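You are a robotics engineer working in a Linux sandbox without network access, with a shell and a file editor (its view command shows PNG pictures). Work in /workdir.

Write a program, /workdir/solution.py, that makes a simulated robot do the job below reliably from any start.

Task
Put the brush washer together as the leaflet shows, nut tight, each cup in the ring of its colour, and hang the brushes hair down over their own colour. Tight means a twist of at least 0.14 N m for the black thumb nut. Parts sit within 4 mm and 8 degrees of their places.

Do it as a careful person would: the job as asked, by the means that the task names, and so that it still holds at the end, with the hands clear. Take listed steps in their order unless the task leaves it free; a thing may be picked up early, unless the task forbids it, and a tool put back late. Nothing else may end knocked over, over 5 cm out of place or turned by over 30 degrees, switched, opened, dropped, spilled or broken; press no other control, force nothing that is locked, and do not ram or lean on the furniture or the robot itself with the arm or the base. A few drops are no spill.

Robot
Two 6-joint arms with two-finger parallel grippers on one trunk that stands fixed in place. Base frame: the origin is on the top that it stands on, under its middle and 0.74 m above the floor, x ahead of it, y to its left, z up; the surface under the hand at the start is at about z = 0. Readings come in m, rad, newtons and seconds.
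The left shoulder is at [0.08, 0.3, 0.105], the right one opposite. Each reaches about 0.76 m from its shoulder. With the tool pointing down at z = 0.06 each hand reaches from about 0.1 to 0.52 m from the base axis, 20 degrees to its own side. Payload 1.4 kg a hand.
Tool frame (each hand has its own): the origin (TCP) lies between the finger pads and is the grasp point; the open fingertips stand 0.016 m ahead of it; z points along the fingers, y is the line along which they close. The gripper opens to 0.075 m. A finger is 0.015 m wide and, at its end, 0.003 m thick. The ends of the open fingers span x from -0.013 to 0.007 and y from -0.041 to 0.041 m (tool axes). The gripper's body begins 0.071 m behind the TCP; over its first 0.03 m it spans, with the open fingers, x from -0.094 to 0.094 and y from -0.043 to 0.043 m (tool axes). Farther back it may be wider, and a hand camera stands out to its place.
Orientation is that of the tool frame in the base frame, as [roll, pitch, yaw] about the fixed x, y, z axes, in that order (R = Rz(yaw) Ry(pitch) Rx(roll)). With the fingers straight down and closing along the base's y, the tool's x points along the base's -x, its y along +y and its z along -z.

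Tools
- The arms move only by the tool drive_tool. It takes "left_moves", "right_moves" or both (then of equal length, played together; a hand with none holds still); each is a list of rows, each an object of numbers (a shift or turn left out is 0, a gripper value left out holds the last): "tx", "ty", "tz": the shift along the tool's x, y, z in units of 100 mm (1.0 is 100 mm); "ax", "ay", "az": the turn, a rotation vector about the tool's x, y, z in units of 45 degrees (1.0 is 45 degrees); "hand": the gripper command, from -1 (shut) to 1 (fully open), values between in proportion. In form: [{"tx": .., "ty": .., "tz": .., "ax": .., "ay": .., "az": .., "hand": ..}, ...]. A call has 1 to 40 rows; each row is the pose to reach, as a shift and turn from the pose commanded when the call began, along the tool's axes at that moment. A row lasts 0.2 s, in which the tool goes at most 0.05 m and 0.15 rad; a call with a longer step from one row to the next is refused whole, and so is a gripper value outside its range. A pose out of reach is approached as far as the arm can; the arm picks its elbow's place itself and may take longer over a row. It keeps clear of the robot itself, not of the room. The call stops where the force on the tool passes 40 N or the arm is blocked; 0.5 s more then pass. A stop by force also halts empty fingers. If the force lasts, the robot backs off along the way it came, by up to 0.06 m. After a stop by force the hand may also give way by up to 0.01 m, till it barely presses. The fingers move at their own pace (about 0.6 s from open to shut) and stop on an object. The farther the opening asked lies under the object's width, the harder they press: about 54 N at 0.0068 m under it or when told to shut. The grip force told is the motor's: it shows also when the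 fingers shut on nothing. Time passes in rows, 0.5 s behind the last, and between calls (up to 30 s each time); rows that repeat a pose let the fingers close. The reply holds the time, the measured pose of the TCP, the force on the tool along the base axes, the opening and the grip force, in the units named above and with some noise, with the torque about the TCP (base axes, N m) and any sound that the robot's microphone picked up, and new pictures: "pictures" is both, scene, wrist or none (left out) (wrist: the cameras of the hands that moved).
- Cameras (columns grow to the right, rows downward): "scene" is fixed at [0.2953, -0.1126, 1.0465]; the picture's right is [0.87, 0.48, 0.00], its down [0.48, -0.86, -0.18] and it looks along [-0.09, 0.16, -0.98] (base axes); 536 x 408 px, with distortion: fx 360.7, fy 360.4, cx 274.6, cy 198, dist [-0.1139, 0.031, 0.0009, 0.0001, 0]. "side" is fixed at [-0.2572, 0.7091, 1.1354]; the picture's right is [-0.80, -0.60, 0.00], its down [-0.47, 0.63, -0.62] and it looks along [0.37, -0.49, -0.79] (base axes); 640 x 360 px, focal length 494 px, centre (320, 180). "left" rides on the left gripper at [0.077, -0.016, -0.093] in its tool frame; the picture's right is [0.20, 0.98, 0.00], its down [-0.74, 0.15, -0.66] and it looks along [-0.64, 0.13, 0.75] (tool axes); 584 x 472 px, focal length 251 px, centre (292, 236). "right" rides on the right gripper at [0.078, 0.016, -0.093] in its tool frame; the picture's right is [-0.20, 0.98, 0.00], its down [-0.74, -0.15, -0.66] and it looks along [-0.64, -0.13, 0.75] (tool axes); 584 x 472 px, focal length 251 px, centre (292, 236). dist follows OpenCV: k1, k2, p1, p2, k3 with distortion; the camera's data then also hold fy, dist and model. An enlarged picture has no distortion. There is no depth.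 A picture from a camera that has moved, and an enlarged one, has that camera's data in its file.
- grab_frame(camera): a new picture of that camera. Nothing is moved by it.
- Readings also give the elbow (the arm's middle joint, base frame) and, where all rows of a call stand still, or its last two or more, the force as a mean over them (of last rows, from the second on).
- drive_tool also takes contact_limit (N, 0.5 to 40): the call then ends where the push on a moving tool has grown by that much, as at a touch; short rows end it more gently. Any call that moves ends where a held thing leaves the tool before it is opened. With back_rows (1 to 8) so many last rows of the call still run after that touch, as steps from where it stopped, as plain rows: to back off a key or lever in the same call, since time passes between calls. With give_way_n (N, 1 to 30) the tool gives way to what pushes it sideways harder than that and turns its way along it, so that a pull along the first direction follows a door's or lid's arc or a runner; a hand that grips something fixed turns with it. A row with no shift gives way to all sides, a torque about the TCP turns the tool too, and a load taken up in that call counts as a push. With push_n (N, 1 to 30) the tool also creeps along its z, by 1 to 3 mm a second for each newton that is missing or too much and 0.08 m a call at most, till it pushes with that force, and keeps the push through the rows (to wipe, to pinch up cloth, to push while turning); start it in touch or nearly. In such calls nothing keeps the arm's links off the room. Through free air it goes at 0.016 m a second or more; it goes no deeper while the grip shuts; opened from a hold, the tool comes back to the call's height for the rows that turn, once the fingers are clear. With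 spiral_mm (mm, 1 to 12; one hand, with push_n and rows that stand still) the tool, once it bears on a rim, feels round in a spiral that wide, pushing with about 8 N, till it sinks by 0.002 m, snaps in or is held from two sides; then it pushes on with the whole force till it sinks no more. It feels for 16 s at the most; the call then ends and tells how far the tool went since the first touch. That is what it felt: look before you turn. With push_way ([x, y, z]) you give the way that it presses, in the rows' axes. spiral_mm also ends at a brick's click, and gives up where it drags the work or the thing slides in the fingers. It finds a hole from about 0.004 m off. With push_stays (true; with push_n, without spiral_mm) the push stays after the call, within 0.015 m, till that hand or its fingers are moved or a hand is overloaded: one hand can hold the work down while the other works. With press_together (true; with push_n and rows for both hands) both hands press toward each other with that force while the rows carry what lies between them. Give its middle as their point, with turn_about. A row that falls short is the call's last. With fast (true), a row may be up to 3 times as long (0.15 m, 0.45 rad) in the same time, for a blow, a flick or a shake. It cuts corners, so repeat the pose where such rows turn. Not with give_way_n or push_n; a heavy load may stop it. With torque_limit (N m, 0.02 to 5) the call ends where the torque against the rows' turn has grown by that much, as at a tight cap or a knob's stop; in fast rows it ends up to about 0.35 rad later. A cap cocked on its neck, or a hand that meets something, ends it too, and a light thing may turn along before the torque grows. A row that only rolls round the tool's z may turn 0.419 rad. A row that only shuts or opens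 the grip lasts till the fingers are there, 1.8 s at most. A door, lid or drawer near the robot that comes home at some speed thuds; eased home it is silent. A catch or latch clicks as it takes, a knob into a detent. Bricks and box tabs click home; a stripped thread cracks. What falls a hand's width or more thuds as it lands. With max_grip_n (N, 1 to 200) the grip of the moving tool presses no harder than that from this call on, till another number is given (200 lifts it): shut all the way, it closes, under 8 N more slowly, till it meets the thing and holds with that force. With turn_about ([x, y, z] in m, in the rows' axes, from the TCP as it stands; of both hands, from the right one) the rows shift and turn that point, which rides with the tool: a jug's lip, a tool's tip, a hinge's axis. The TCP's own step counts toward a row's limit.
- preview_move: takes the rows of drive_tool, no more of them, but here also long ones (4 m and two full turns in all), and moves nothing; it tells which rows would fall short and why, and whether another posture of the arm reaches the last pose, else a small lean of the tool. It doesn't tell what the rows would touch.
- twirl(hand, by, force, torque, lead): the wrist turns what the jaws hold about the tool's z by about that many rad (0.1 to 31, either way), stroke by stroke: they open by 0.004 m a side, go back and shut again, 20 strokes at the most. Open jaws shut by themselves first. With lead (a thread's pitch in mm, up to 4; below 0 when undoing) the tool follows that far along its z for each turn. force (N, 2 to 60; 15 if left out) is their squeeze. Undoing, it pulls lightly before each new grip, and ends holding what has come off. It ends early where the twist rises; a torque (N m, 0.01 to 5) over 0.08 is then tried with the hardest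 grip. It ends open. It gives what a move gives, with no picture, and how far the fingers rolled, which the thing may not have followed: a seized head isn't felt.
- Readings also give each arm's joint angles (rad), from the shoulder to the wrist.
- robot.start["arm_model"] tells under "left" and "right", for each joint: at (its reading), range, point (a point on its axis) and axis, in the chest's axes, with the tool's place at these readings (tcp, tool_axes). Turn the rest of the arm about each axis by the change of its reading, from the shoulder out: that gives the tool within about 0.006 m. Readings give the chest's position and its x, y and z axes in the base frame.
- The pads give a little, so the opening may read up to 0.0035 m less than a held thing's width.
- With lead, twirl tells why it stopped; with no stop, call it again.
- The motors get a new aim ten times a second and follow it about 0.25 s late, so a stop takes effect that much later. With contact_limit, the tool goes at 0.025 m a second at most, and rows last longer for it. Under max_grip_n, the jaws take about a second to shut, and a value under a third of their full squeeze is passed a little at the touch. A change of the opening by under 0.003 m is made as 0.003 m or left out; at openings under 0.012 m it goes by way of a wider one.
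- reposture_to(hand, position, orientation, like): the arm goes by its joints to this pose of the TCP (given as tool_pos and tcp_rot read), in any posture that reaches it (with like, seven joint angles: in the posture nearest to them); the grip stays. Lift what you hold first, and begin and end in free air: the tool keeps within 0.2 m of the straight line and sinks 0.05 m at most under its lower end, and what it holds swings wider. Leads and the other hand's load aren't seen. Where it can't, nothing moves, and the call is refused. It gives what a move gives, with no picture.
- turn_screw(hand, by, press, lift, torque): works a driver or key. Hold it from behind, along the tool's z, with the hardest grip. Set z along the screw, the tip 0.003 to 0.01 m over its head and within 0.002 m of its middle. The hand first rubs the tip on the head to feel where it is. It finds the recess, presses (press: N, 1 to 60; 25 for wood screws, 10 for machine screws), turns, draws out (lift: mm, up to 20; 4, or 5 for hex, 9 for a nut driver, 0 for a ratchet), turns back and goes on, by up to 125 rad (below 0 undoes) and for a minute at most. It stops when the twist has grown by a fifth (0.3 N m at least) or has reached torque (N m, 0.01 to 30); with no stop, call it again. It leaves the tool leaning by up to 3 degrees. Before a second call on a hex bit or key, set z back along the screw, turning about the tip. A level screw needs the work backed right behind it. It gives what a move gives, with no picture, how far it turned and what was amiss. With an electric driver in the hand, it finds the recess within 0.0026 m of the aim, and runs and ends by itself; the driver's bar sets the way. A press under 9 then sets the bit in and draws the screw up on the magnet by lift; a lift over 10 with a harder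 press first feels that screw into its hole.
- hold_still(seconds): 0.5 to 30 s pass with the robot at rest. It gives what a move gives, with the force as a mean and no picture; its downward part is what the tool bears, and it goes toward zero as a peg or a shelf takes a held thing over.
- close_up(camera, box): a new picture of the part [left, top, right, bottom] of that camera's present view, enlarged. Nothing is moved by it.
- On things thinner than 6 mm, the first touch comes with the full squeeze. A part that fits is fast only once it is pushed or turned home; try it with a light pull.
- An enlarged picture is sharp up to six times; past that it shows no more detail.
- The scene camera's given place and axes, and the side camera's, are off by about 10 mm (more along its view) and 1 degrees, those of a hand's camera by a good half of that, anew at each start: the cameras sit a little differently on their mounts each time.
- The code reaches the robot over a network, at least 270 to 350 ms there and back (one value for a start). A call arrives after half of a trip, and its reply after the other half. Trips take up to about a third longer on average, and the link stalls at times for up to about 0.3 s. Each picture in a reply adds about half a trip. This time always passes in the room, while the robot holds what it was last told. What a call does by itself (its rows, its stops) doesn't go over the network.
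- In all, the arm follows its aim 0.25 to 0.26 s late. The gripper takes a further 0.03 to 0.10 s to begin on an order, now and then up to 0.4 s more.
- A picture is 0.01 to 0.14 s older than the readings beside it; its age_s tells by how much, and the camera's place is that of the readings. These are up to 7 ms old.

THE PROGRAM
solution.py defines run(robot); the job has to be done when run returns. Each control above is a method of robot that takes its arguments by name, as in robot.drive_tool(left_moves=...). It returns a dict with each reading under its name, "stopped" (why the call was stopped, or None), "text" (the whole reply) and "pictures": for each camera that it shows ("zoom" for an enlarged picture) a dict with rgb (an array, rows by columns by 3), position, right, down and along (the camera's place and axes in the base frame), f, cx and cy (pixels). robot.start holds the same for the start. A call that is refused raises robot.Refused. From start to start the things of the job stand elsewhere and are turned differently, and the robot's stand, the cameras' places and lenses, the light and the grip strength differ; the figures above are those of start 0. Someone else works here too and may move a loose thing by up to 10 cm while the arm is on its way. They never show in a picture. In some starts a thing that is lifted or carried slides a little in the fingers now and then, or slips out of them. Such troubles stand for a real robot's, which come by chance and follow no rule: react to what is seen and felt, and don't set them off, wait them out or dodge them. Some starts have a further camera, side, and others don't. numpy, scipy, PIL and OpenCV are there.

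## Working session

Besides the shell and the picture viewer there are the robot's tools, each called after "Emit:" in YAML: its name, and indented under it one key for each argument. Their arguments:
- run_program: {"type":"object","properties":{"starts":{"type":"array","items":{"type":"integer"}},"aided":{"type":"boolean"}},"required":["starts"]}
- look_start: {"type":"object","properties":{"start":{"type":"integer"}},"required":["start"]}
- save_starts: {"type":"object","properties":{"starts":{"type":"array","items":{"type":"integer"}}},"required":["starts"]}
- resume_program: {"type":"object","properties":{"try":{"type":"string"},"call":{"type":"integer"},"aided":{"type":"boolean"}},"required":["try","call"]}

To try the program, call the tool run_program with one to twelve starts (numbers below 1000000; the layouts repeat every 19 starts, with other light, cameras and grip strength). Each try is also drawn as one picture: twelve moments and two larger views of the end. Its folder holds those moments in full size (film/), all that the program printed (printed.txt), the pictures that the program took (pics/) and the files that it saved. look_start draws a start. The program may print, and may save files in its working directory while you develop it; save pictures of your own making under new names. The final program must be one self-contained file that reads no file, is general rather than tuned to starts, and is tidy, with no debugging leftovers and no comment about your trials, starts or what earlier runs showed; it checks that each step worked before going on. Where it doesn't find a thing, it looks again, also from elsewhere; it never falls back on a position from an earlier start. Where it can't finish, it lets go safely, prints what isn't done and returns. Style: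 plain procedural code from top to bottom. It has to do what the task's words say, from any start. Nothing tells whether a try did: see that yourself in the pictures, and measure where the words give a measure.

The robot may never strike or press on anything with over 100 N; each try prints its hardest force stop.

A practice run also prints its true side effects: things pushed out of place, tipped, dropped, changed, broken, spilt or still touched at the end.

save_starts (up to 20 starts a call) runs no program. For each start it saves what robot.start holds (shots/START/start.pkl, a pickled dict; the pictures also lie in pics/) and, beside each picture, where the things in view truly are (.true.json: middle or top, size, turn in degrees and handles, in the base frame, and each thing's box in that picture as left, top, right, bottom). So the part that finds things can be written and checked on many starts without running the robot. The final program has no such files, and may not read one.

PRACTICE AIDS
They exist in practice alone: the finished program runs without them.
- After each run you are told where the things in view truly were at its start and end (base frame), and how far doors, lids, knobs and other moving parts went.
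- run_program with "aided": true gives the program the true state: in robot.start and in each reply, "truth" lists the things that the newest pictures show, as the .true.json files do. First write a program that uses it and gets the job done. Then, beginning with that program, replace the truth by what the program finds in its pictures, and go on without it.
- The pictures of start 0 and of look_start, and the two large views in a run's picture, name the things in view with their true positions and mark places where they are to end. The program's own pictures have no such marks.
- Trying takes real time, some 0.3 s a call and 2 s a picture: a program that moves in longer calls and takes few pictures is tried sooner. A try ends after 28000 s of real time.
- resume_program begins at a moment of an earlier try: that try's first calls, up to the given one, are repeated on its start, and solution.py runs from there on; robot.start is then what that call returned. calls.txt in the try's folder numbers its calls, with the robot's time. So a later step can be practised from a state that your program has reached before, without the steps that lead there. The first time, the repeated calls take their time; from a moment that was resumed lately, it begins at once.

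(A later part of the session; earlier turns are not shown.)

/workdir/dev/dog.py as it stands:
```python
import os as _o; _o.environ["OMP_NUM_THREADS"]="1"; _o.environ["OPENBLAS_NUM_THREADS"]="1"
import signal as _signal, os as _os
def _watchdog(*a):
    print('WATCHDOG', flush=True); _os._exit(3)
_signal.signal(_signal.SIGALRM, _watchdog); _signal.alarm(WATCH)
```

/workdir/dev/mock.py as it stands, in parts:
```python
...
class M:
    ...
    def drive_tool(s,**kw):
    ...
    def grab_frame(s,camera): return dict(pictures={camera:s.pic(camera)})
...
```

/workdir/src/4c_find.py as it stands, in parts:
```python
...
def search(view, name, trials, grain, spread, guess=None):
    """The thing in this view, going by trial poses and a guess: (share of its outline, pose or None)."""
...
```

```bash
cd /workdir; cat > solution.py <<'EOF'
import numpy as np
from scipy.spatial.transform import Rotation
def show(robot, r, tag):
    t = robot.grab_frame(camera="right").get("truth")
    b = [(x.get("name")[:3], np.round(np.array(x.get("middle")) * 1000).tolist()) for x in (t if isinstance(t, list) else t.get("right", t)) if "ringed brush" in x.get("name", "")] if t else None
    print(tag, r["clock"], r["right_tool_pos"], r["right_ft_force"], r["stopped"], b and b[:2])
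def run(robot):
    r = robot.start
    R = Rotation.from_euler("xyz", r["right_tcp_rot"]).as_matrix()
    up = np.array([0, 0, 1.0]) - R[:, 1] * R[2, 1]
    up /= np.linalg.norm(up)
    d = R.T @ -up
    try:
        show(robot, r, "start")
    except Exception as e:
        print("err", e, str(robot.grab_frame(camera="right").get("truth"))[:600])
        return
    for k in range(8):
        r = robot.drive_tool(right_moves=[dict(zip(("tx", "ty", "tz"), (d * 0.06).tolist()))])
        show(robot, r, f"down{k}")
    for k in range(4):
        r = robot.drive_tool(right_moves=[dict(zip(("tx", "ty", "tz"), (-d * 0.15).tolist()))])
        show(robot, r, f"up{k}")
EOF
```

```text
(no output)
```

Emit:
resume_program:
  try: "034_start135"
  call: 447
  aided: true

```text
start 135: the program ran to its end; ended at 1023 s after 2 calls; force stops 0; side effects: none; picture: runs/036_start135/film.png
truly, at the start (base frame, m): brush washer base middle [0.331, 0.112, 0.018], turned -91.0 degrees; blue rinsing cup middle [0.09, 0.039, 0.023], turned -96.0 degrees; rinsing grid middle [0.208, -0.177, 0.027], turned 0.0 degrees; blue ringed brush middle [0.215, 0.317, 0.022], turned -89.0 degrees; blue ringed brush middle [0.214, 0.41, 0.022], turned -89.0 degrees; red rinsing cup middle [0.391, -0.074, 0.023], turned -22.0 degrees; rinsing grid middle [0.283, -0.078, 0.027], turned -179.0 degrees; red ringed brush middle [0.216, 0.255, 0.022], turned -89.0 degrees; red ringed brush middle [0.214, 0.379, 0.022], turned -89.0 degrees; yellow rinsing cup middle [0.195, -0.034, 0.023], turned -111.0 degrees; rinsing grid middle [0.475, -0.129, 0.027], turned 77.0 degrees; yellow ringed brush middle [0.216, 0.286, 0.022], turned -89.0 degrees; yellow ringed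 brush middle [0.215, 0.348, 0.022], turned -89.0 degrees; hexagonal post middle [0.482, 0.143, 0.008], turned 99.0 degrees; three-armed hanger middle [0.522, 0.389, 0.01], turned 167.0 degrees; black thumb nut middle [0.326, -0.145, 0.008], turned -120.0 degrees
truly, at the end (base frame, m): brush washer base middle [0.331, 0.112, 0.018], turned -91.0 degrees; blue rinsing cup middle [0.382, 0.111, 0.035], turned 112.0 degrees; rinsing grid middle [0.382, 0.109, 0.043], turned -61.0 degrees; blue ringed brush middle [0.215, 0.317, 0.022], turned -89.0 degrees; blue ringed brush middle [0.214, 0.41, 0.022], turned -89.0 degrees; red rinsing cup middle [0.306, 0.157, 0.035], turned -94.0 degrees; rinsing grid middle [0.305, 0.157, 0.043], turned -165.0 degrees; red ringed brush middle [0.216, 0.255, 0.022], turned -89.0 degrees; red ringed brush middle [0.214, 0.379, 0.022], turned -89.0 degrees; yellow rinsing cup middle [0.304, 0.067, 0.035], turned 128.0 degrees; rinsing grid middle [0.304, 0.068, 0.043], turned 147.0 degrees; yellow ringed brush middle [0.216, 0.286, 0.022], turned -89.0 degrees; yellow ringed brush middle [0.215, 0.348, 0.022], turned -89.0 degrees; three-armed hanger middle [0.328, 0.108, 0.116], turned 141.0 degrees; black thumb nut middle [0.331, 0.112, 0.134], turned -127.0 degrees; brush rest middle [0.215, 0.332, 0.011], turned -89.0 degrees
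err unsupported operand type(s) for *: 'NoneType' and 'int' [{'name': 'brush washer base', 'centre': [0.331, 0.112, 0.018], 'size': [0.184, 0.184, 0.036], 'yaw': -91.0, 'tilt': 0, 'foot_top_z': [0.0, 0.036]}, {'name': 'blue rinsing cup', 'centre': [0.382, 0.111, 0.035], 'size': [0.054, 0.054, 0.045], 'yaw': 112.0, 'tilt': 0, 'foot_top_z': [0.012, 0.057]}, {'name': 'rinsing grid', 'centre': [0.382, 0.109, 0.043], 'size': [0.044, 0.044, 0.054], 'yaw': -61.0, 'tilt': 0, 'foot_top_z': [0.016, 0.07]}, {'name': 'blue ringed brush', 'centre': [0.215, 0.317, 0.022], 'size': [0.019, 0.019, 0.17], 'yaw': -89.0, 'tilt': 90, 'foot_top_z': [0.012, 0.031]}, {'name':
```

```bash
cd /workdir; cp /tmp/solution_clean_034.py solution.py; cat runs/036_start135/printed.txt
```

```text
err unsupported operand type(s) for *: 'NoneType' and 'int' [{'name': 'brush washer base', 'centre': [0.331, 0.112, 0.018], 'size': [0.184, 0.184, 0.036], 'yaw': -91.0, 'tilt': 0, 'foot_top_z': [0.0, 0.036]}, {'name': 'blue rinsing cup', 'centre': [0.382, 0.111, 0.035], 'size': [0.054, 0.054, 0.045], 'yaw': 112.0, 'tilt': 0, 'foot_top_z': [0.012, 0.057]}, {'name': 'rinsing grid', 'centre': [0.382, 0.109, 0.043], 'size': [0.044, 0.044, 0.054], 'yaw': -61.0, 'tilt': 0, 'foot_top_z': [0.016, 0.07]}, {'name': 'blue ringed brush', 'centre': [0.215, 0.317, 0.022], 'size': [0.019, 0.019, 0.17], 'yaw': -89.0, 'tilt': 90, 'foot_top_z': [0.012, 0.031]}, {'name':
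```

```bash
cd /workdir; cat > solution.py <<'EOF'
import numpy as np
from scipy.spatial.transform import Rotation
def show(robot, r, tag):
    t = robot.grab_frame(camera="right").get("truth")
    b = [(x["name"][:9], np.round(np.array(x["centre"]) * 1000).tolist(), x["yaw"]) for x in t if "brush rest" in x["name"] or "blue ringed" in x["name"]]
    print(tag, r["clock"], r["right_tool_pos"], r["right_ft_force"], r["stopped"], b)
def run(robot):
    r = robot.start
    R = Rotation.from_euler("xyz", r["right_tcp_rot"]).as_matrix()
    up = np.array([0, 0, 1.0]) - R[:, 1] * R[2, 1]
    up /= np.linalg.norm(up)
    d = R.T @ -up
    show(robot, r, "start")
    print([x for x in robot.grab_frame(camera="right").get("truth") if "rest" in x["name"]])
    for k in range(10):
        r = robot.drive_tool(right_moves=[dict(zip(("tx", "ty", "tz"), (d * 0.06).tolist()))])
        show(robot, r, f"down{k}")
    for k in range(4):
        r = robot.drive_tool(right_moves=[dict(zip(("tx", "ty", "tz"), (-d * 0.15).tolist()))])
        show(robot, r, f"up{k}")
EOF
```

```text
(no output)
```

Emit:
resume_program:
  try: "034_start135"
  call: 447
  aided: true

```text
start 135: the program ran to its end; ended at 1044 s after 30 calls; force stops 0; side effects: none; picture: runs/037_start135/film.png
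truly, at the start (base frame, m): brush washer base middle [0.331, 0.112, 0.018], turned -91.0 degrees; blue rinsing cup middle [0.09, 0.039, 0.023], turned -96.0 degrees; rinsing grid middle [0.208, -0.177, 0.027], turned 0.0 degrees; blue ringed brush middle [0.215, 0.317, 0.022], turned -89.0 degrees; blue ringed brush middle [0.214, 0.41, 0.022], turned -89.0 degrees; red rinsing cup middle [0.391, -0.074, 0.023], turned -22.0 degrees; rinsing grid middle [0.283, -0.078, 0.027], turned -179.0 degrees; red ringed brush middle [0.216, 0.255, 0.022], turned -89.0 degrees; red ringed brush middle [0.214, 0.379, 0.022], turned -89.0 degrees; yellow rinsing cup middle [0.195, -0.034, 0.023], turned -111.0 degrees; rinsing grid middle [0.475, -0.129, 0.027], turned 77.0 degrees; yellow ringed brush middle [0.216, 0.286, 0.022], turned -89.0 degrees; yellow ringed brush middle [0.215, 0.348, 0.022], turned -89.0 degrees; hexagonal post middle [0.482, 0.143, 0.008], turned 99.0 degrees; three-armed hanger middle [0.522, 0.389, 0.01], turned 167.0 degrees; black thumb nut middle [0.326, -0.145, 0.008], turned -120.0 degrees
truly, at the end (base frame, m): brush washer base middle [0.331, 0.112, 0.018], turned -91.0 degrees; blue rinsing cup middle [0.382, 0.111, 0.035], turned 112.0 degrees; rinsing grid middle [0.382, 0.109, 0.043], turned -61.0 degrees; blue ringed brush middle [0.218, 0.33, 0.022], turned -89.0 degrees; blue ringed brush middle [0.217, 0.423, 0.022], turned -89.0 degrees; red rinsing cup middle [0.306, 0.157, 0.035], turned -94.0 degrees; rinsing grid middle [0.305, 0.157, 0.043], turned -165.0 degrees; red ringed brush middle [0.219, 0.268, 0.022], turned -89.0 degrees; red ringed brush middle [0.217, 0.392, 0.022], turned -89.0 degrees; yellow rinsing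 cup middle [0.304, 0.067, 0.035], turned 128.0 degrees; rinsing grid middle [0.304, 0.068, 0.043], turned 147.0 degrees; yellow ringed brush middle [0.218, 0.299, 0.022], turned -89.0 degrees; yellow ringed brush middle [0.218, 0.361, 0.022], turned -89.0 degrees; three-armed hanger middle [0.328, 0.108, 0.116], turned 141.0 degrees; black thumb nut middle [0.331, 0.112, 0.134], turned -127.0 degrees; brush rest middle [0.218, 0.345, 0.011], turned -89.0 degrees
1025.1 [0.2169, 0.2883, 0.0651] [-1.4, -4.4, -0.8] None [('blue ring', [215.0, 317.0, 22.0], -89.0), ('blue ring', [214.0, 410.0, 22.0], -89.0), ('brush res', [215.0, 332.0, 11.0], -89.0)]
down2 1026.5 [0.2166, 0.291, 0.0622] [-0.9, -3.8, -1.5] None [('blue ring', [215.0, 317.0, 22.0], -89.0), ('blue ring', [214.0, 410.0, 22.0], -89.0), ('brush res', [215.0, 332.0, 11.0], -89.0)]
down3 1028.1 [0.2164, 0.2936, 0.0563] [-2.0, -4.6, -0.4] None [('blue ring', [215.0, 317.0, 22.0], -89.0), ('blue ring', [214.0, 410.0, 22.0], -89.0), ('brush res', [215.0, 332.0, 11.0], -89.0)]
down4 1029.6 [0.2175, 0.2977, 0.0518] [-1.3, -5.9, -0.2] None [('blue ring', [215.0, 317.0, 22.0], -89.0), ('blue ring', [214.0, 410.0, 22.0], -89.0), ('brush res', [215.0, 332.0, 11.0], -89.0)]
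down5 1031.1 [0.2175, 0.301, 0.0456] [-1.7, -5.6, -0.7] None [('blue ring', [215.0, 317.0, 22.0], -89.0), ('blue ring', [214.0, 410.0, 22.0], -89.0), ('brush res', [215.0, 332.0, 11.0], -89.0)]
down6 1032.6 [0.2183, 0.3049, 0.0453] [-1.6, -3.6, 0.9] None [('blue ring', [216.0, 319.0, 22.0], -89.0), ('blue ring', [214.0, 411.0, 22.0], -89.0), ('brush res', [215.0, 334.0, 11.0], -89.0)]
down7 1034.1 [0.2195, 0.3095, 0.0462] [-1.7, -2.5, 0.0] None [('blue ring', [216.0, 322.0, 22.0], -89.0), ('blue ring', [215.0, 415.0, 22.0], -89.0), ('brush res', [216.0, 337.0, 11.0], -89.0)]
down8 1035.5 [0.221, 0.3152, 0.0461] [-2.0, -5.9, 1.1] None [('blue ring', [218.0, 327.0, 22.0], -89.0), ('blue ring', [216.0, 420.0, 22.0], -89.0), ('brush res', [217.0, 342.0, 11.0], -89.0)]
down9 1037.0 [0.2216, 0.3195, 0.046] [-0.7, -3.7, 2.7] None [('blue ring', [219.0, 332.0, 22.0], -89.0), ('blue ring', [217.0, 424.0, 22.0], -89.0), ('brush res', [218.0, 347.0, 11.0], -89.0)]
up0 1038.6 [0.2195, 0.3103, 0.0357] [1.7, 4.2, 0.1] None [('blue ring', [219.0, 332.0, 22.0], -89.0), ('blue ring', [217.0, 424.0, 22.0], -89.0), ('brush res', [218.0, 347.0, 11.0], -89.0)]
up1 1040.1 [0.2179, 0.3023, 0.041] [0.4, 2.4, 0.2] None [('blue ring', [218.0, 330.0, 22.0], -89.0), ('blue ring', [217.0, 423.0, 22.0], -89.0), ('brush res', [218.0, 345.0, 11.0], -89.0)]
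up2 1041.5 [0.2168, 0.2942, 0.0542] [2.0, 4.9, 0.5] None [('blue ring', [218.0, 330.0, 22.0], -89.0), ('blue ring', [217.0, 423.0, 22.0], -89.0), ('brush res', [218.0, 345.0, 11.0], -89.0)]
up3 1043.1 [0.2161, 0.2864, 0.0687] [1.1, 2.4, 0.0] None [('blue ring', [218.0, 330.0, 22.0], -89.0), ('blue ring', [217.0, 423.0, 22.0], -89.0), ('brush res', [218.0, 345.0, 11.0], -89.0)]
```

```bash
cd /workdir; cp /tmp/solution_clean_034.py solution.py; ls runs/037_start135/pics | head -40 | tr '\n' ' '
```

```text
501_right.json 501_right.png 502_right.json 502_right.png 504_right.json 504_right.png 506_right.json 506_right.png 508_right.json 508_right.png 510_right.json 510_right.png 512_right.json 512_right.png 514_right.json 514_right.png 516_right.json 516_right.png 518_right.json 518_right.png 520_right.json 520_right.png 522_right.json 522_right.png 524_right.json 524_right.png 526_right.json 526_right.png 528_right.json 528_right.png 530_right.json 530_right.png 
```

```bash
cd /workdir; cat dev/mk.sh; ls dev; sed -n 1,200p dev/devhooks.py 2>/dev/null | head -250
```

```text
#!/bin/bash
# mk.sh WATCH [STOP [RESUME [extra files...]]]
w=$1; stop=$2; res=$3; shift; shift; shift
(echo "WATCH=$w; STOP='$stop'; RESUME='$res'; MAXTROUBLE=${MAXTROUBLE:-8}"; cat /workdir/dev/dog.py; echo; cat /workdir/src/*.py /workdir/dev/harness.py "$@") > /workdir/solution.py
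python3 -m py_compile /workdir/solution.py
base0.py
c1.py
cal008.pkl
dog.py
drop.py
drop2.py
e1.py
e2.py
e3.py
e4.py
e5.py
e6.py
ed.py
f1.py
f2.py
final.sh
g1.py
g2.py
g3.py
g4.py
g5.py
g6.py
g7.py
g8.py
g9.py
geo.py
h1.py
h2.py
h3.py
h4.py
h5.py
harness.py
kin.py
lg.sh
lib.py
mk.sh
mock.py
mont.py
moved.py
n1.py
n2.py
n3.py
n4.py
n5.py
n6.py
p1.py
p2.py
p3.py
p4.py
p5.py
p6.py
p7.py
p8.py
p9.py
q1.py
r1.py
r2.py
rp.py
t1.py
tl.py
v1.py
v2.py
v3.py
v4.py
v5.py
v6.py
v7.py
v8.py
v9.py
w1.py
w2.py
w3.py
```

```bash
cd /workdir; grep -n "brush" runs/032_start116/log.txt | grep -v "CHECK\|checked" | head -60 | cut -c1-240
```

```text
257:[407 898s cpu84] MARK fit in the first blue brush
258:[409 905s cpu84] seen first blue brush 0.83 moved [-3.4 -0.5  1.8] [ 0.3 -0.1  0. ] err[-2.7 -1.1  1.4] tilt90
259:[412 911s cpu84] gripped first blue brush left 9.90 [-0.2  0.7  2.1 -0.2 -0.2 -0.2] tilt/lean [ 9.4 12. ]
260:[414 914s cpu84] held first blue brush 1 0.90 [ 0.2  0.4  0.7  0.5 -2.   0. ] rel[-5.4 -3.1  1.1] tilt90 mytilt 87.60
261:[414 914s cpu84] MARK holding first blue brush
268:[420 941s cpu86] held first blue brush 2 0.94 [ 5.   2.1  0.5 -0.9  1.7  0. ] rel[0.4 2.  2.3] tilt2 mytilt 2.44
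270:[420 941s cpu87] over first blue brush [  1.2  -3.1 -15.4   1.7   1.7   0.2]
275:[424 950s cpu88] held first blue brush 2 0.91 [ 1.  -0.3 -0.3 -0.1 -0.1 -0. ] rel[1.3 2.8 2.5] tilt0 mytilt 0.30
277:[424 950s cpu89] over first blue brush [-0.5 -0.1  0.6  0.3  0.2  0.3]
279:[430 962s cpu89] lowered first blue brush [ 2.1 -0.1 -1.6] [-0.6 -1.9  2.6]
283:[434 966s cpu89] MARK fit in the second blue brush
286:[439 994s cpu90] seen second blue brush 0.84 moved [-1.6  2.4  4.4] [-0.2  0.3  0. ] err[-0.6  3.1  3.3] tilt90
287:[448 1008s cpu90] gripped second blue brush right 10.20 [-1.1 -1.2  1.   0.3 -0.4  0.2] tilt/lean [ -7.9 -36. ]
288:[450 1010s cpu90] held second blue brush 1 0.87 [-1.2 -0.4  2.4  0.1  0.4 -0. ] rel[4.6 3.7 4.3] tilt89 mytilt 90.22
289:[450 1010s cpu90] MARK holding second blue brush
295:[457 1038s cpu93] held second blue brush 2 0.78 [ 0.6  2.9  0.3  0.5  0.1 -0. ] rel[-0.1  2.   3.1] tilt1 mytilt 1.62
297:[457 1038s cpu94] over second blue brush [  4.3  -5.6 -12.2   0.   -1.6  -0.4]
301:[467 1054s cpu95] held second blue brush 2 0.81 [-0.7 -0.1 -0.7  0.2 -0.7  0. ] rel[0.4 1.4 2. ] tilt1 mytilt 0.69
303:[467 1054s cpu95] over second blue brush [-0.7 -1.6 -0.4 -0.6  0.3 -0. ]
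305:[473 1065s cpu95] lowered second blue brush [0.8 0.2 0.2] [-0.3  0.6  1.5]
309:[477 1069s cpu96] MARK fit in the first red brush
310:[482 1091s cpu97] seen first red brush 0.85 moved [-4.9 -4.  -0.2] [ 0.6  0.8 -0. ] err[-3.7 -1.3 -0.2] tilt90
311:[485 1097s cpu97] gripped first red brush left 10.00 [ 0.  -0.7 -0.2 -0.2 -0.1 -0.1] tilt/lean [-13.1 -24. ]
312:[487 1100s cpu97] held first red brush 1 0.93 [ 1.   0.4  0.9 -0.2  0.2  0. ] rel[-4.7  2.3  1.7] tilt90 mytilt 88.98
313:[487 1100s cpu97] MARK holding first red brush
319:[492 1120s cpu99] held first red brush 2 0.92 [ 0.6 -1.4  1.7  0.4  0.8 -0. ] rel[-0.1  3.2  1. ] tilt1 mytilt 1.64
321:[492 1120s cpu99] over first red brush [ -2.   -0.6 -15.4  -1.3   0.9  -0.2]
325:[496 1128s cpu100] held first red brush 2 0.92 [-0.5  0.1  0.  -0.1  0.1  0. ] rel[-0.6  1.9  1.1] tilt1 mytilt 0.78
327:[496 1128s cpu100] over first red brush [-1.  -0.8  1.4 -0.3  0.7 -0. ]
329:[502 1139s cpu100] lowered first red brush [ 0.5  0.7 -0.1] [-0.8 -0.5  1.6]
334:[506 1143s cpu101] MARK fit in the second red brush
336:[509 1157s cpu102] seen second red brush 0.87 moved [-0.9 -1.8 -1.1] [ 0.4  0.4 -0. ] err[ 1.   0.2 -1.5] tilt90
337:[512 1164s cpu102] gripped second red brush left 10.30 [ 1.4 -0.1  1.6  0.   0.6  0.4] tilt/lean [-9.4 12. ]
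338:[514 1166s cpu102] held second red brush 1 0.95 [ 1.5  0.5  1.3 -0.1  0.6  0. ] rel[1.2 2.4 4.7] tilt90 mytilt 89.20
339:[514 1166s cpu102] MARK holding second red brush
345:[520 1190s cpu104] held second red brush 2 0.93 [ 1.2  1.  -2.8 -0.1 -1.4 -0. ] rel[1.4 1.2 2.6] tilt3 mytilt 3.79
347:[520 1190s cpu104] over second red brush [ 0.1  4.  -9.6  3.2 -2.  -0. ]
351:[524 1198s cpu105] held second red brush 2 0.90 [ 0.   0.8 -0.2 -0.3  0.1  0. ] rel[ 1.  -0.1  2.7] tilt0 mytilt 0.50
353:[524 1198s cpu106] over second red brush [-0.3  1.2  1.7  0.4 -0.3 -0.1]
355:[530 1210s cpu106] lowered second red brush [-0.8 -0.5 -0.8] [-0.2  1.7  1.6]
360:[534 1213s cpu107] MARK fit in the first yellow brush
363:[540 1251s cpu111] seen first yellow brush 1.00 moved [0.2 1.1 3.1] [ 0.1  0.4 -0. ] err[1.6 3.3 2. ] tilt90
364:[547 1262s cpu111] gripped first yellow brush right 10.00 [-1.7 -1.   0.1 -0.1 -0.6  0.1] tilt/lean [ -9.2 -24. ]
365:[549 1264s cpu111] held first yellow brush 1 0.93 [-1.4 -0.4  3.   0.1  0.8 -0. ] rel[2.9 3.5 6.2] tilt90 mytilt 90.58
366:[549 1264s cpu111] MARK holding first yellow brush
372:[555 1288s cpu113] held first yellow brush 2 0.87 [ 0.5  3.5 -3.1  0.4 -0.3  0. ] rel[0.8 0.4 2.3] tilt3 mytilt 3.25
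374:[555 1288s cpu113] over first yellow brush [ 2.8  2.1 -7.   2.3 -2.3  0.2]
378:[563 1301s cpu113] held first yellow brush 2 0.86 [ 0.6 -0.5 -0.1  0.1 -0.1  0. ] rel[1.4 0.5 2.1] tilt1 mytilt 0.08
380:[563 1301s cpu114] over first yellow brush [-2.  -1.3  0.7 -0.   0.1  0.2]
384:[569 1311s cpu115] held first yellow brush 2 0.78 [-0.4 -0.4 -0.1 -0.1 -0.1 -0. ] rel[ 0.8 -0.5  2.1] tilt1 mytilt 0.35
386:[569 1311s cpu115] over first yellow brush [-0.9  0.6  1.  -0.   0.3 -0.1]
388:[575 1322s cpu115] lowered first yellow brush [-0.5  1.  -1.2] [ 0.2 -2.   2.8]
392:[579 1326s cpu116] MARK fit in the second yellow brush
395:[584 1346s cpu116] seen second yellow brush 0.68 moved [-5.3 -7.5 -4.8] [-0.1  0.5  0. ] err[-3.7 -5.2 -5.8] tilt90
396:[586 1348s cpu117] seen second yellow brush 0.88 moved [0.8 2.9 4.2] [ 0.7  0.2 -0. ] err[-2.9 -2.  -0.7] tilt90
397:[589 1354s cpu117] gripped second yellow brush left 10.00 [ 0.6 -0.8 -0.3 -0.  -0.   0. ] tilt/lean [ -7.5 -36. ]
398:[591 1356s cpu117] held second yellow brush 1 0.85 [ 0.9  0.6  1.1 -0.1  0.4  0. ] rel[-4.2  2.9  3.5] tilt90 mytilt 88.87
399:[591 1356s cpu117] MARK holding second yellow brush
405:[597 1384s cpu119] held second yellow brush 2 0.81 [ 0.8  5.  -2.8 -0.2 -0.4 -0. ] rel[ 1.8 -0.7  2.2] tilt2 mytilt 2.59
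407:[597 1384s cpu120] over second yellow brush [ -6.2   1.2 -12.5   1.6   2.   -0. ]
```

```bash
cd /workdir; cat dev/harness.py; awk '$1>=439 && $1<=450' runs/032_start116/replies.txt | cut -c1-260; head -3 runs/032_start116/replies.txt
```

```text
# ================================================================ dev harness
import pickle, time, json, os, traceback
np.set_printoptions(precision=1, suppress=True, linewidth=220)
DEV = dict(n=0, truth=[], clock=0, pics=0)
_log = open('log.txt', 'a', buffering=1)
def log(*a): print(f"[{DEV['n']} {DEV['clock']:.0f}s cpu{time.process_time():.0f}]", *[f'{x:.2f}' if isinstance(x, (float, np.floating)) else x for x in a], file=_log)
class Proxy:
    def __init__(s, r): s.r = r; s.start = r.start; s.Refused = r.Refused
    def __getattr__(s, k):
        def f(**kw):
            try: r = getattr(s.r, k)(**kw)
            except s.Refused as e:
                DEV['n'] += 1; log('REFUSED', k, e); raise
            DEV['n'] += 1; DEV['clock'] = r.get('clock', DEV['clock']); DEV['reply'] = r
            assert DEV['n'] < 4000
            if r.get('truth'): DEV['truth'] = r['truth']; print(json.dumps([DEV['n'], r['truth']]), file=open('truth.txt', 'a'))
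            print(DEV['n'], k, {a: (len(b) if a.endswith('moves') else b) for a, b in kw.items()}, '\n', r.get('text'), file=open('replies.txt', 'a'))
            return r
        return f
def dev_true(name, pose, raw=0):
    th = THINGS[name]; mid = dict(base=18, cup=22.5, grid=27, post=63, hanger=10, nut=8, brush=85)[th['kind']]
    c = carry(pose, mid * MM * UP); key = th['kind']
    T = [t for t in DEV['truth'] if key in t['name'].split()[-1] and (not th['colour'] or th['colour'] in t['name'])]
    if not T: return ''
    if key == 'hanger': c = carry(pose, 14 * MM * UP); P = [np.array(t['handles'][0]) for t in T]
    else: P = [np.array(t['centre']) for t in T]
    k = np.argmin([length(p - c) for p in P]); return (c - P[k], T[k]['tilt']) if raw else f"err{(c - P[k]) / MM} tilt{T[k]['tilt']}"
def dev_draw(view, items, tag):
    im = view['image'].clip(0, 255).astype(np.uint8)[:, :, ::-1].copy()
    for thing, pose in items:
        P = outline(view, thing, pose); u, n, off, st = nearest_edges(view, P, 2.5); hid = hidden(P[:, :3], view['pose'][:3, 3], [], view['balls'])
        for p, o, s, h in zip(u, off, st, hid):
            if np.abs(p).max() < 5000: cv2.circle(im, tuple(np.round((p - .5) * 8).astype(int).tolist()), 8, (255, 0, 255) if h else (0, 255, 0) if s > .035 and abs(o) < 1.3 else (0, 0, 255), -1, cv2.LINE_AA, 3)
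    cv2.putText(im, f"{DEV['n']} {tag}", (4, 16), 0, .55, (0, 255, 255), 1)
    cv2.imwrite(f"v{DEV['n']:04d}_{tag.replace(' ', '_')}.jpg", im)
def dev_keep(view, tag, **more):
    pickle.dump(dict(view=dict(view, image=view['image'].round().clip(0, 255).astype(np.uint8), slopes={}), ARMS=ARMS, THINGS=THINGS, rack=CELL['rack'], **more), open(f"s{DEV['n']:04d}_{tag.replace(' ', '_')}.pkl", 'wb'))
def dev_reply(hand, reply):
    if reply['stopped'] or np.abs(ARMS[hand]['aim'] - ARMS[hand]['q']).max() > 0.06 or 'sound' in reply['text'] or 'out of reach' in reply['text']:
        log('  stop', hand, reply['stopped'], 'F', np.array(reply[hand + '_ft_force']), 'lag', (ARMS[hand]['aim'] - ARMS[hand]['q']) * 1e3, [l for l in reply['text'].split('\n') if 'sound' in l or 'out of reach' in l])
def dev_candidate(view, name, pose, share):
    DEV['view'] = view; print(DEV['n'], name, round(share, 2), pose[:3, 3] / MM, file=open('cands.txt', 'a'))
    if DEV.get('best', (0, 0, 0))[:2] != (DEV['n'], name) or share > DEV['best'][2]: DEV['best'] = (DEV['n'], name, share)
def dev_note(*a, **k):
    log(*a)
    if a[0] == 'fingers': dev_draw(k['views'][0][0], [(k['views'][0][1], k['pose'])], 'fingers')
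    if a[0] == 'solve': dev_draw(DEV['view'], [], 'solve')
def dev_survey(view):
    dev_draw(view, [(t, t['pose']) for t in THINGS.values() if t['pose'] is not None], 'survey'); dev_keep(view, 'survey')
    log('survey missing', [n for n, t in THINGS.items() if t['pose'] is None])
def dev_seen(name, before, pose):
    log('seen', name, DEV['best'][2], 'moved', (pose - before)[:3, 3] / MM, gap(before, pose)[3:] / DEG, dev_true(name, pose))
    dev_draw(DEV['view'], [(THINGS[name], pose)], 'seen ' + name); dev_keep(DEV['view'], 'seen', name=name, before=before, pose=pose, truth=DEV['truth'])
def dev_rel(name, pose):
    a, b = dev_true(name, pose, 1), dev_true('base', THINGS['base']['pose'], 1)
    return '' if a == '' or b == '' else f'rel{(a[0] - b[0]) / MM} tilt{a[1]}'
def dev_held(hand, views, pose, share, g):
    name = ARMS[hand]['holds']
    log('held', name, len(views), share, g / ([MM] * 3 + [DEG] * 3), dev_rel(name, pose), 'mytilt', np.arccos(min(1, pose[2, 2])) / DEG)
    b = THINGS['base']
    for k, view in enumerate(views): dev_draw(view, [(THINGS[name], pose)] + [(b, b['pose'])] * (len(views) > 1), f'held{k} ' + name); dev_keep(view, f'held{k}', name=name, hand=hand, pose=pose, truth=DEV['truth'])
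def dev_checked(views, name, pose, share, off):
    log('checked', name, len(views), share, off / ([MM] * 3 + [DEG]), dev_rel(name, pose))
    for k, view in enumerate(views): dev_draw(view, [(THINGS[name], pose)], f'check{k} ' + name); dev_keep(view, f'check{k}', name=name, pose=pose, truth=DEV['truth'])
def dev_trouble(name, trouble):
    name = str(name)
    log('TROUBLE', name, trouble)
    if not isinstance(trouble, Trouble): log(traceback.format_exc())
    if 'view' in DEV: dev_draw(DEV['view'], [(t, t['pose']) for t in THINGS.values() if t['pose'] is not None and t['kind'] != 'leaflet'], 'trouble'); dev_keep(DEV['view'], 'trouble', name=name)
    DEV['troubles'] = DEV.get('troubles', 0) + 1
    if DEV['troubles'] > MAXTROUBLE: raise SystemError('too many troubles')
def dev_mark(tag):
    log('MARK', tag)
    pickle.dump((DEV['n'], ARMS, THINGS, {k: v for k, v in CELL.items() if k != 'robot'}), open(f"ck{DEV['n']:04d}.pkl", 'wb'))
    if STOP and STOP in tag: raise SystemError('stop at ' + tag)
def dev_post(*a): print("   post colour", np.round(a, 2).tolist(), file=open("cands.txt", "a"))
def dev_nut(hand):
    dev_mark('nut over stud'); raise SystemError('nut')
_run = run
def run(robot):
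    robot = Proxy(robot)
    try:
        if not RESUME: return _run(robot)
        import glob
        here = np.r_[[angles(frame(Rotation.from_euler('xyz', robot.start[h + '_tcp_rot']).as_matrix(), robot.start[h + '_tool_pos'] - SHOULDERS[h])) for h in HANDS]]
        def far(f):
            a = pickle.load(open(f, 'rb'))[1]; return np.abs(here - [a[h]['q'] for h in HANDS]).sum()
        f = min(sorted(glob.glob('/workdir/runs/' + RESUME + '/ck*.pkl'))[::-1], key=far); log('resume', f, far(f) * 1e3)
        DEV['n'], a, t, c = pickle.load(open(f, 'rb')); robot.start.setdefault('pictures', {}); [robot.start['pictures'].setdefault(cam, dict(rgb=np.zeros((2, 2, 3)), f=1, cx=1, cy=1, right=[1, 0, 0], down=[0, 1, 0], along=[0, 0, 1], position=[0, 0, 0])) for cam in ('scene', 'left', 'right')]; [a[h].setdefault('told_mount', nudge(dict(left=[0.07751, -0.0161, -0.09337, -0.59918, -0.48836, 1.30371], right=[0.0776, 0.01614, -0.09269, -0.51459, -0.63262, 1.68974])[h])) for h in HANDS]; start_up(robot); fresh = {n: dict(host=x['host'], seat=x['seat']) for n, x in THINGS.items()}; [t[n].update(x) for n, x in fresh.items()]; [a[h].setdefault(k, v) for h in HANDS for k, v in ARMS[h].items()]; [t[n].setdefault(k, v) for n in t for k, v in THINGS[n].items()]; ARMS.update(a); THINGS.update(t); CELL.update(c, robot=robot); cv2.setNumThreads(1)
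        if 'resumed' in globals(): return resumed(robot)
        assemble(); print('left', [s[0] for s in steps_left()])
        clear_hands()
    except SystemError as e: print('END', e); log('END', e)
    except Exception: log(traceback.format_exc()); print(traceback.format_exc()[-600:])
    finally: log('finished')
439 close_up {'camera': 'right', 'box': [65.0044654726737, 0.0, 466.0653553405166, 324.1451027699004]} 
440 drive_tool {'right_moves': 3} 
441 drive_tool {'right_moves': 9} 
442 drive_tool {'right_moves': 1} 
443 drive_tool {'right_moves': 2} 
444 drive_tool {'right_moves': 1} 
445 drive_tool {'right_moves': 1} 
446 drive_tool {'right_moves': 1} 
447 drive_tool {'right_moves': 1} 
448 drive_tool {'right_moves': 2, 'max_grip_n': 30} 
449 drive_tool {'right_moves': 7} 
450 close_up {'camera': 'right', 'box': [35.29820785126813, 0.0, 509.23133252296213, 383.04184048808145]} 
1 reposture_to {'hand': 'left', 'position': [0.39650000000000013, 0.2962, 0.12729999999999997], 'like': [0.009, 0.447, 0.0, 1.271, 1.442, 1.566, 0.009], 'orientation': [-3.138, -0.020000000000000018, -3.1399999999999997]} 
 clock: 0.9
left_tool_pos: [0.3965, 0.296, 0.1273]
```

```bash
cd /workdir; cat > /tmp/seq.py <<'EOF'
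import sys,re
run,a,b,hand=sys.argv[1],int(sys.argv[2]),int(sys.argv[3]),sys.argv[4]
txt=open(f'/workdir/runs/{run}/replies.txt').read()
for m in re.split(r'\n(?=\d+ [a-z_]+ \{)',txt):
    n=int(m.split()[0])
    if a<=n<=b:
        g=lambda k:(re.search(k+r': (.*)',m) or [0,''])[1]
        print(m.split('\n')[0][:60].ljust(60),g('clock'),g(hand+'_tool_pos'),g(hand+'_tcp_rot'),g(hand+'_ft_force'),g(hand+'_joint angles'))
EOF
python3 /tmp/seq.py 032_start116 438 449 right; echo; grep -h "met something" runs/03[123]_*/log.txt | cut -c1-120 | wc -l; grep "met something" runs/03[0123]_*/log.txt | cut -c1-150
```

```text
438 drive_tool {'right_moves': 14}                           994.3 [0.2177, 0.2579, 0.078] [-2.55, 0.19, 0.094] [1.2, 0.5, -0.7] [1.258, 0.749, 0.0, 1.108, 0.78, 1.197, -1.82]
439 close_up {'camera': 'right', 'box': [65.0044654726737, 0     
440 drive_tool {'right_moves': 3}                            996.5 [0.2159, 0.2728, 0.0678] [-2.552, 0.188, 0.087] [-0.9, -4.7, 0.0] [1.272, 0.819, 0.0, 1.028, 0.785, 1.21, -1.803]
441 drive_tool {'right_moves': 9}                            999.1 [0.2157, 0.2992, 0.0334] [-2.55, 0.185, 0.086] [-1.2, -3.8, 0.5] [1.29, 0.969, 0.0, 0.895, 0.761, 1.222, -1.787]
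442 drive_tool {'right_moves': 1}                            1000.2 [0.2178, 0.299, 0.0338] [-2.546, 0.19, 0.091] [-0.4, 1.6, 0.1] [1.285, 0.969, 0.0, 0.894, 0.761, 1.211, -1.794]
443 drive_tool {'right_moves': 2}                            1001.5 [0.2164, 0.3004, 0.0325] [-2.55, 0.185, 0.085] [1.0, 0.1, 0.5] [1.29, 0.977, 0.0, 0.883, 0.761, 1.22, -1.787]
444 drive_tool {'right_moves': 1}                            1002.5 [0.2191, 0.3, 0.0328] [-2.536, 0.185, 0.093] [2.1, 5.5, 1.9] [1.281, 0.963, 0.0, 0.915, 0.735, 1.211, -1.796]
445 drive_tool {'right_moves': 1}                            1003.6 [0.2171, 0.3021, 0.0311] [-2.543, 0.187, 0.091] [-0.9, -5.3, 0.3] [1.286, 0.981, 0.0, 0.883, 0.754, 1.215, -1.791]
446 drive_tool {'right_moves': 1}                            1004.7 [0.2204, 0.3008, 0.0312] [-2.543, 0.185, 0.082] [1.4, 4.9, 1.3] [1.283, 0.976, 0.0, 0.894, 0.747, 1.216, -1.789]
447 drive_tool {'right_moves': 1}                            1005.8 [0.2173, 0.3025, 0.0307] [-2.541, 0.191, 0.087] [-1.1, -4.7, 0.9] [1.286, 0.981, 0.0, 0.887, 0.747, 1.213, -1.785]
448 drive_tool {'right_moves': 2, 'max_grip_n': 30}          1007.7 [0.2156, 0.3023, 0.0281] [-2.548, 0.199, 0.087] [-0.4, -0.9, 0.9] [1.288, 0.991, 0.0, 0.871, 0.763, 1.208, -1.782]
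449 drive_tool {'right_moves': 7}                            1010.0 [0.2165, 0.2605, 0.0715] [-2.566, 0.204, 0.087] [1.2, 3.0, 0.7] [1.262, 0.778, 0.0, 1.073, 0.799, 1.196, -1.812]

15
runs/031_start108/log.txt:[862 2370s cpu481] TROUBLE first yellow brush the fingers met something on their way down to the first yellow brush
runs/032_start113/log.txt:[487 1158s cpu113] TROUBLE first yellow brush the fingers met something on their way down to the first yellow brush
runs/033_start124/log.txt:[365 867s cpu140] TROUBLE nut the fingers met something on their way down to the nut
runs/033_start124/log.txt:[371 880s cpu145] TROUBLE nut the fingers met something on their way down to the nut
runs/033_start124/log.txt:[377 900s cpu151] TROUBLE nut the fingers met something on their way down to the nut
runs/033_start124/log.txt:[384 924s cpu155] TROUBLE nut the fingers met something on their way down to the nut
runs/033_start124/log.txt:[391 949s cpu160] TROUBLE nut the fingers met something on their way down to the nut
runs/033_start125/log.txt:[582 1480s cpu215] TROUBLE first red brush the fingers met something on their way down to the first red brush
runs/033_start126/log.txt:[532 1413s cpu201] TROUBLE first red brush the fingers met something on their way down to the first red brush
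runs/033_start126/log.txt:[538 1427s cpu206] TROUBLE first red brush the fingers met something on their way down to the first red brush
runs/033_start126/log.txt:[544 1440s cpu210] TROUBLE first red brush the fingers met something on their way down to the first red brush
runs/033_start128/log.txt:[531 1400s cpu220] TROUBLE first blue brush the fingers met something on their way down to the first blue brush
runs/033_start129/log.txt:[540 1284s cpu173] TROUBLE second blue brush the fingers met something on their way down to the second blue brush
runs/033_start132/log.txt:[591 1436s cpu171] TROUBLE first yellow brush the fingers met something on their way down to the first yellow brush
runs/033_start132/log.txt:[597 1453s cpu173] TROUBLE first yellow brush the fingers met something on their way down to the first yellow brush
```

```bash
cd /workdir; cat > /tmp/st.py <<'EOF'
import glob,re,numpy as np
rows=[]
for f in sorted(glob.glob('/workdir/runs/03[012]_start*/log.txt')):
    L=open(f).read().split('\n')
    for i,l in enumerate(L):
        m=re.match(r'\[(\d+) .*?\] gripped (.*brush) (left|right) ([\d.]+) \[(.*?)\] tilt/lean \[(.*?)\]',l)
        if m:
            s=[x for x in L[max(0,i-4):i] if ' seen ' in x][-1]
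            n0=int(s[1:].split()[0]); h=L[i+1]
            hm=re.search(r'held .* 1 ([\d.]+) \[(.*?)\]',h)
            share=float(re.search(r'brush ([\d.]+) moved',s)[1])
            rows.append((f.split('/')[3],m[2],m[3],int(m[1])-n0,np.array(m[6].split(),float),np.array(m[5].split(),float)[:3],np.array(hm[2].split(),float)[:3] if hm else None,share))
import collections
for hand in ('left','right'):
    for lean in (0,12,24,36):
        r=[x for x in rows if x[2]==hand and abs(abs(x[4][1])-lean)<3]
        if r: print(hand,lean,len(r),'calls',dict(collections.Counter(x[3] for x in r)),'held shift mean',np.mean([x[6] for x in r if x[6] is not None],0).round(1),'sd',np.std([x[6] for x in r if x[6] is not None],0).round(1), 'minshare',min(x[7] for x in r))
EOF
python3 /tmp/st.py
```

```text
left 0 142 calls {3: 129, 5: 13} held shift mean [ 0.2 -0.2  0.7] sd [1.3 0.2 1.4] minshare 0.78
left 12 15 calls {3: 14, 5: 1} held shift mean [ 0.4 -0.1  1. ] sd [0.6 0.4 1.4] minshare 0.83
left 24 8 calls {3: 8} held shift mean [0.2 0.  0.7] sd [0.9 0.4 1.1] minshare 0.83
left 36 11 calls {3: 10, 5: 1} held shift mean [-0.5  0.   0.6] sd [1.1 0.3 0.7] minshare 0.8
right 0 1 calls {7: 1} held shift mean [0.4 0.4 0.9] sd [0. 0. 0.] minshare 0.93
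right 24 8 calls {3: 3, 5: 3, 7: 2} held shift mean [-1.2 -0.3  1.3] sd [2.  0.2 1.5] minshare 0.86
right 36 6 calls {7: 1, 9: 2, 3: 1, 5: 2} held shift mean [-0.8 -0.   1.6] sd [1.8 0.4 1.1] minshare 0.84
```

```bash
cd /workdir/runs/037_start135; head -3 printed.txt | cut -c1-400; python3 - <<'EOF'
import cv2
ims=[]
for n in (501,508,512,514,516,522):
    im=cv2.imread(f'pics/{n}_right.png')[60:330,150:450]
    im=cv2.resize(im,None,fx=1.6,fy=1.6,interpolation=cv2.INTER_CUBIC); cv2.putText(im,str(n),(5,20),0,.7,(0,255,255),2); ims.append(im)
import numpy as np
cv2.imwrite('/workdir/view/m2.png',np.vstack([np.hstack(ims[:3]),np.hstack(ims[3:])]))
EOF
```

```text
start 1021.6 [0.2174, 0.2813, 0.077] [-1.2, -4.4, -0.3] None [('blue ring', [215.0, 317.0, 22.0], -89.0), ('blue ring', [214.0, 410.0, 22.0], -89.0), ('brush res', [215.0, 332.0, 11.0], -89.0)]
[{'name': 'brush rest', 'centre': [0.215, 0.332, 0.011], 'size': [0.176, 0.08, 0.022], 'yaw': -89.0, 'tilt': 0, 'foot_top_z': [0.0, 0.022]}]
down0 1023.5 [0.216, 0.2841, 0.0709] [-0.6, -4.4, -1.5] None [('blue ring', [215.0, 317.0, 22.0], -89.0), ('blue ring', [214.0, 410.0, 22.0], -89.0), ('brush res', [215.0, 332.0, 11.0], -89.0)]
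```

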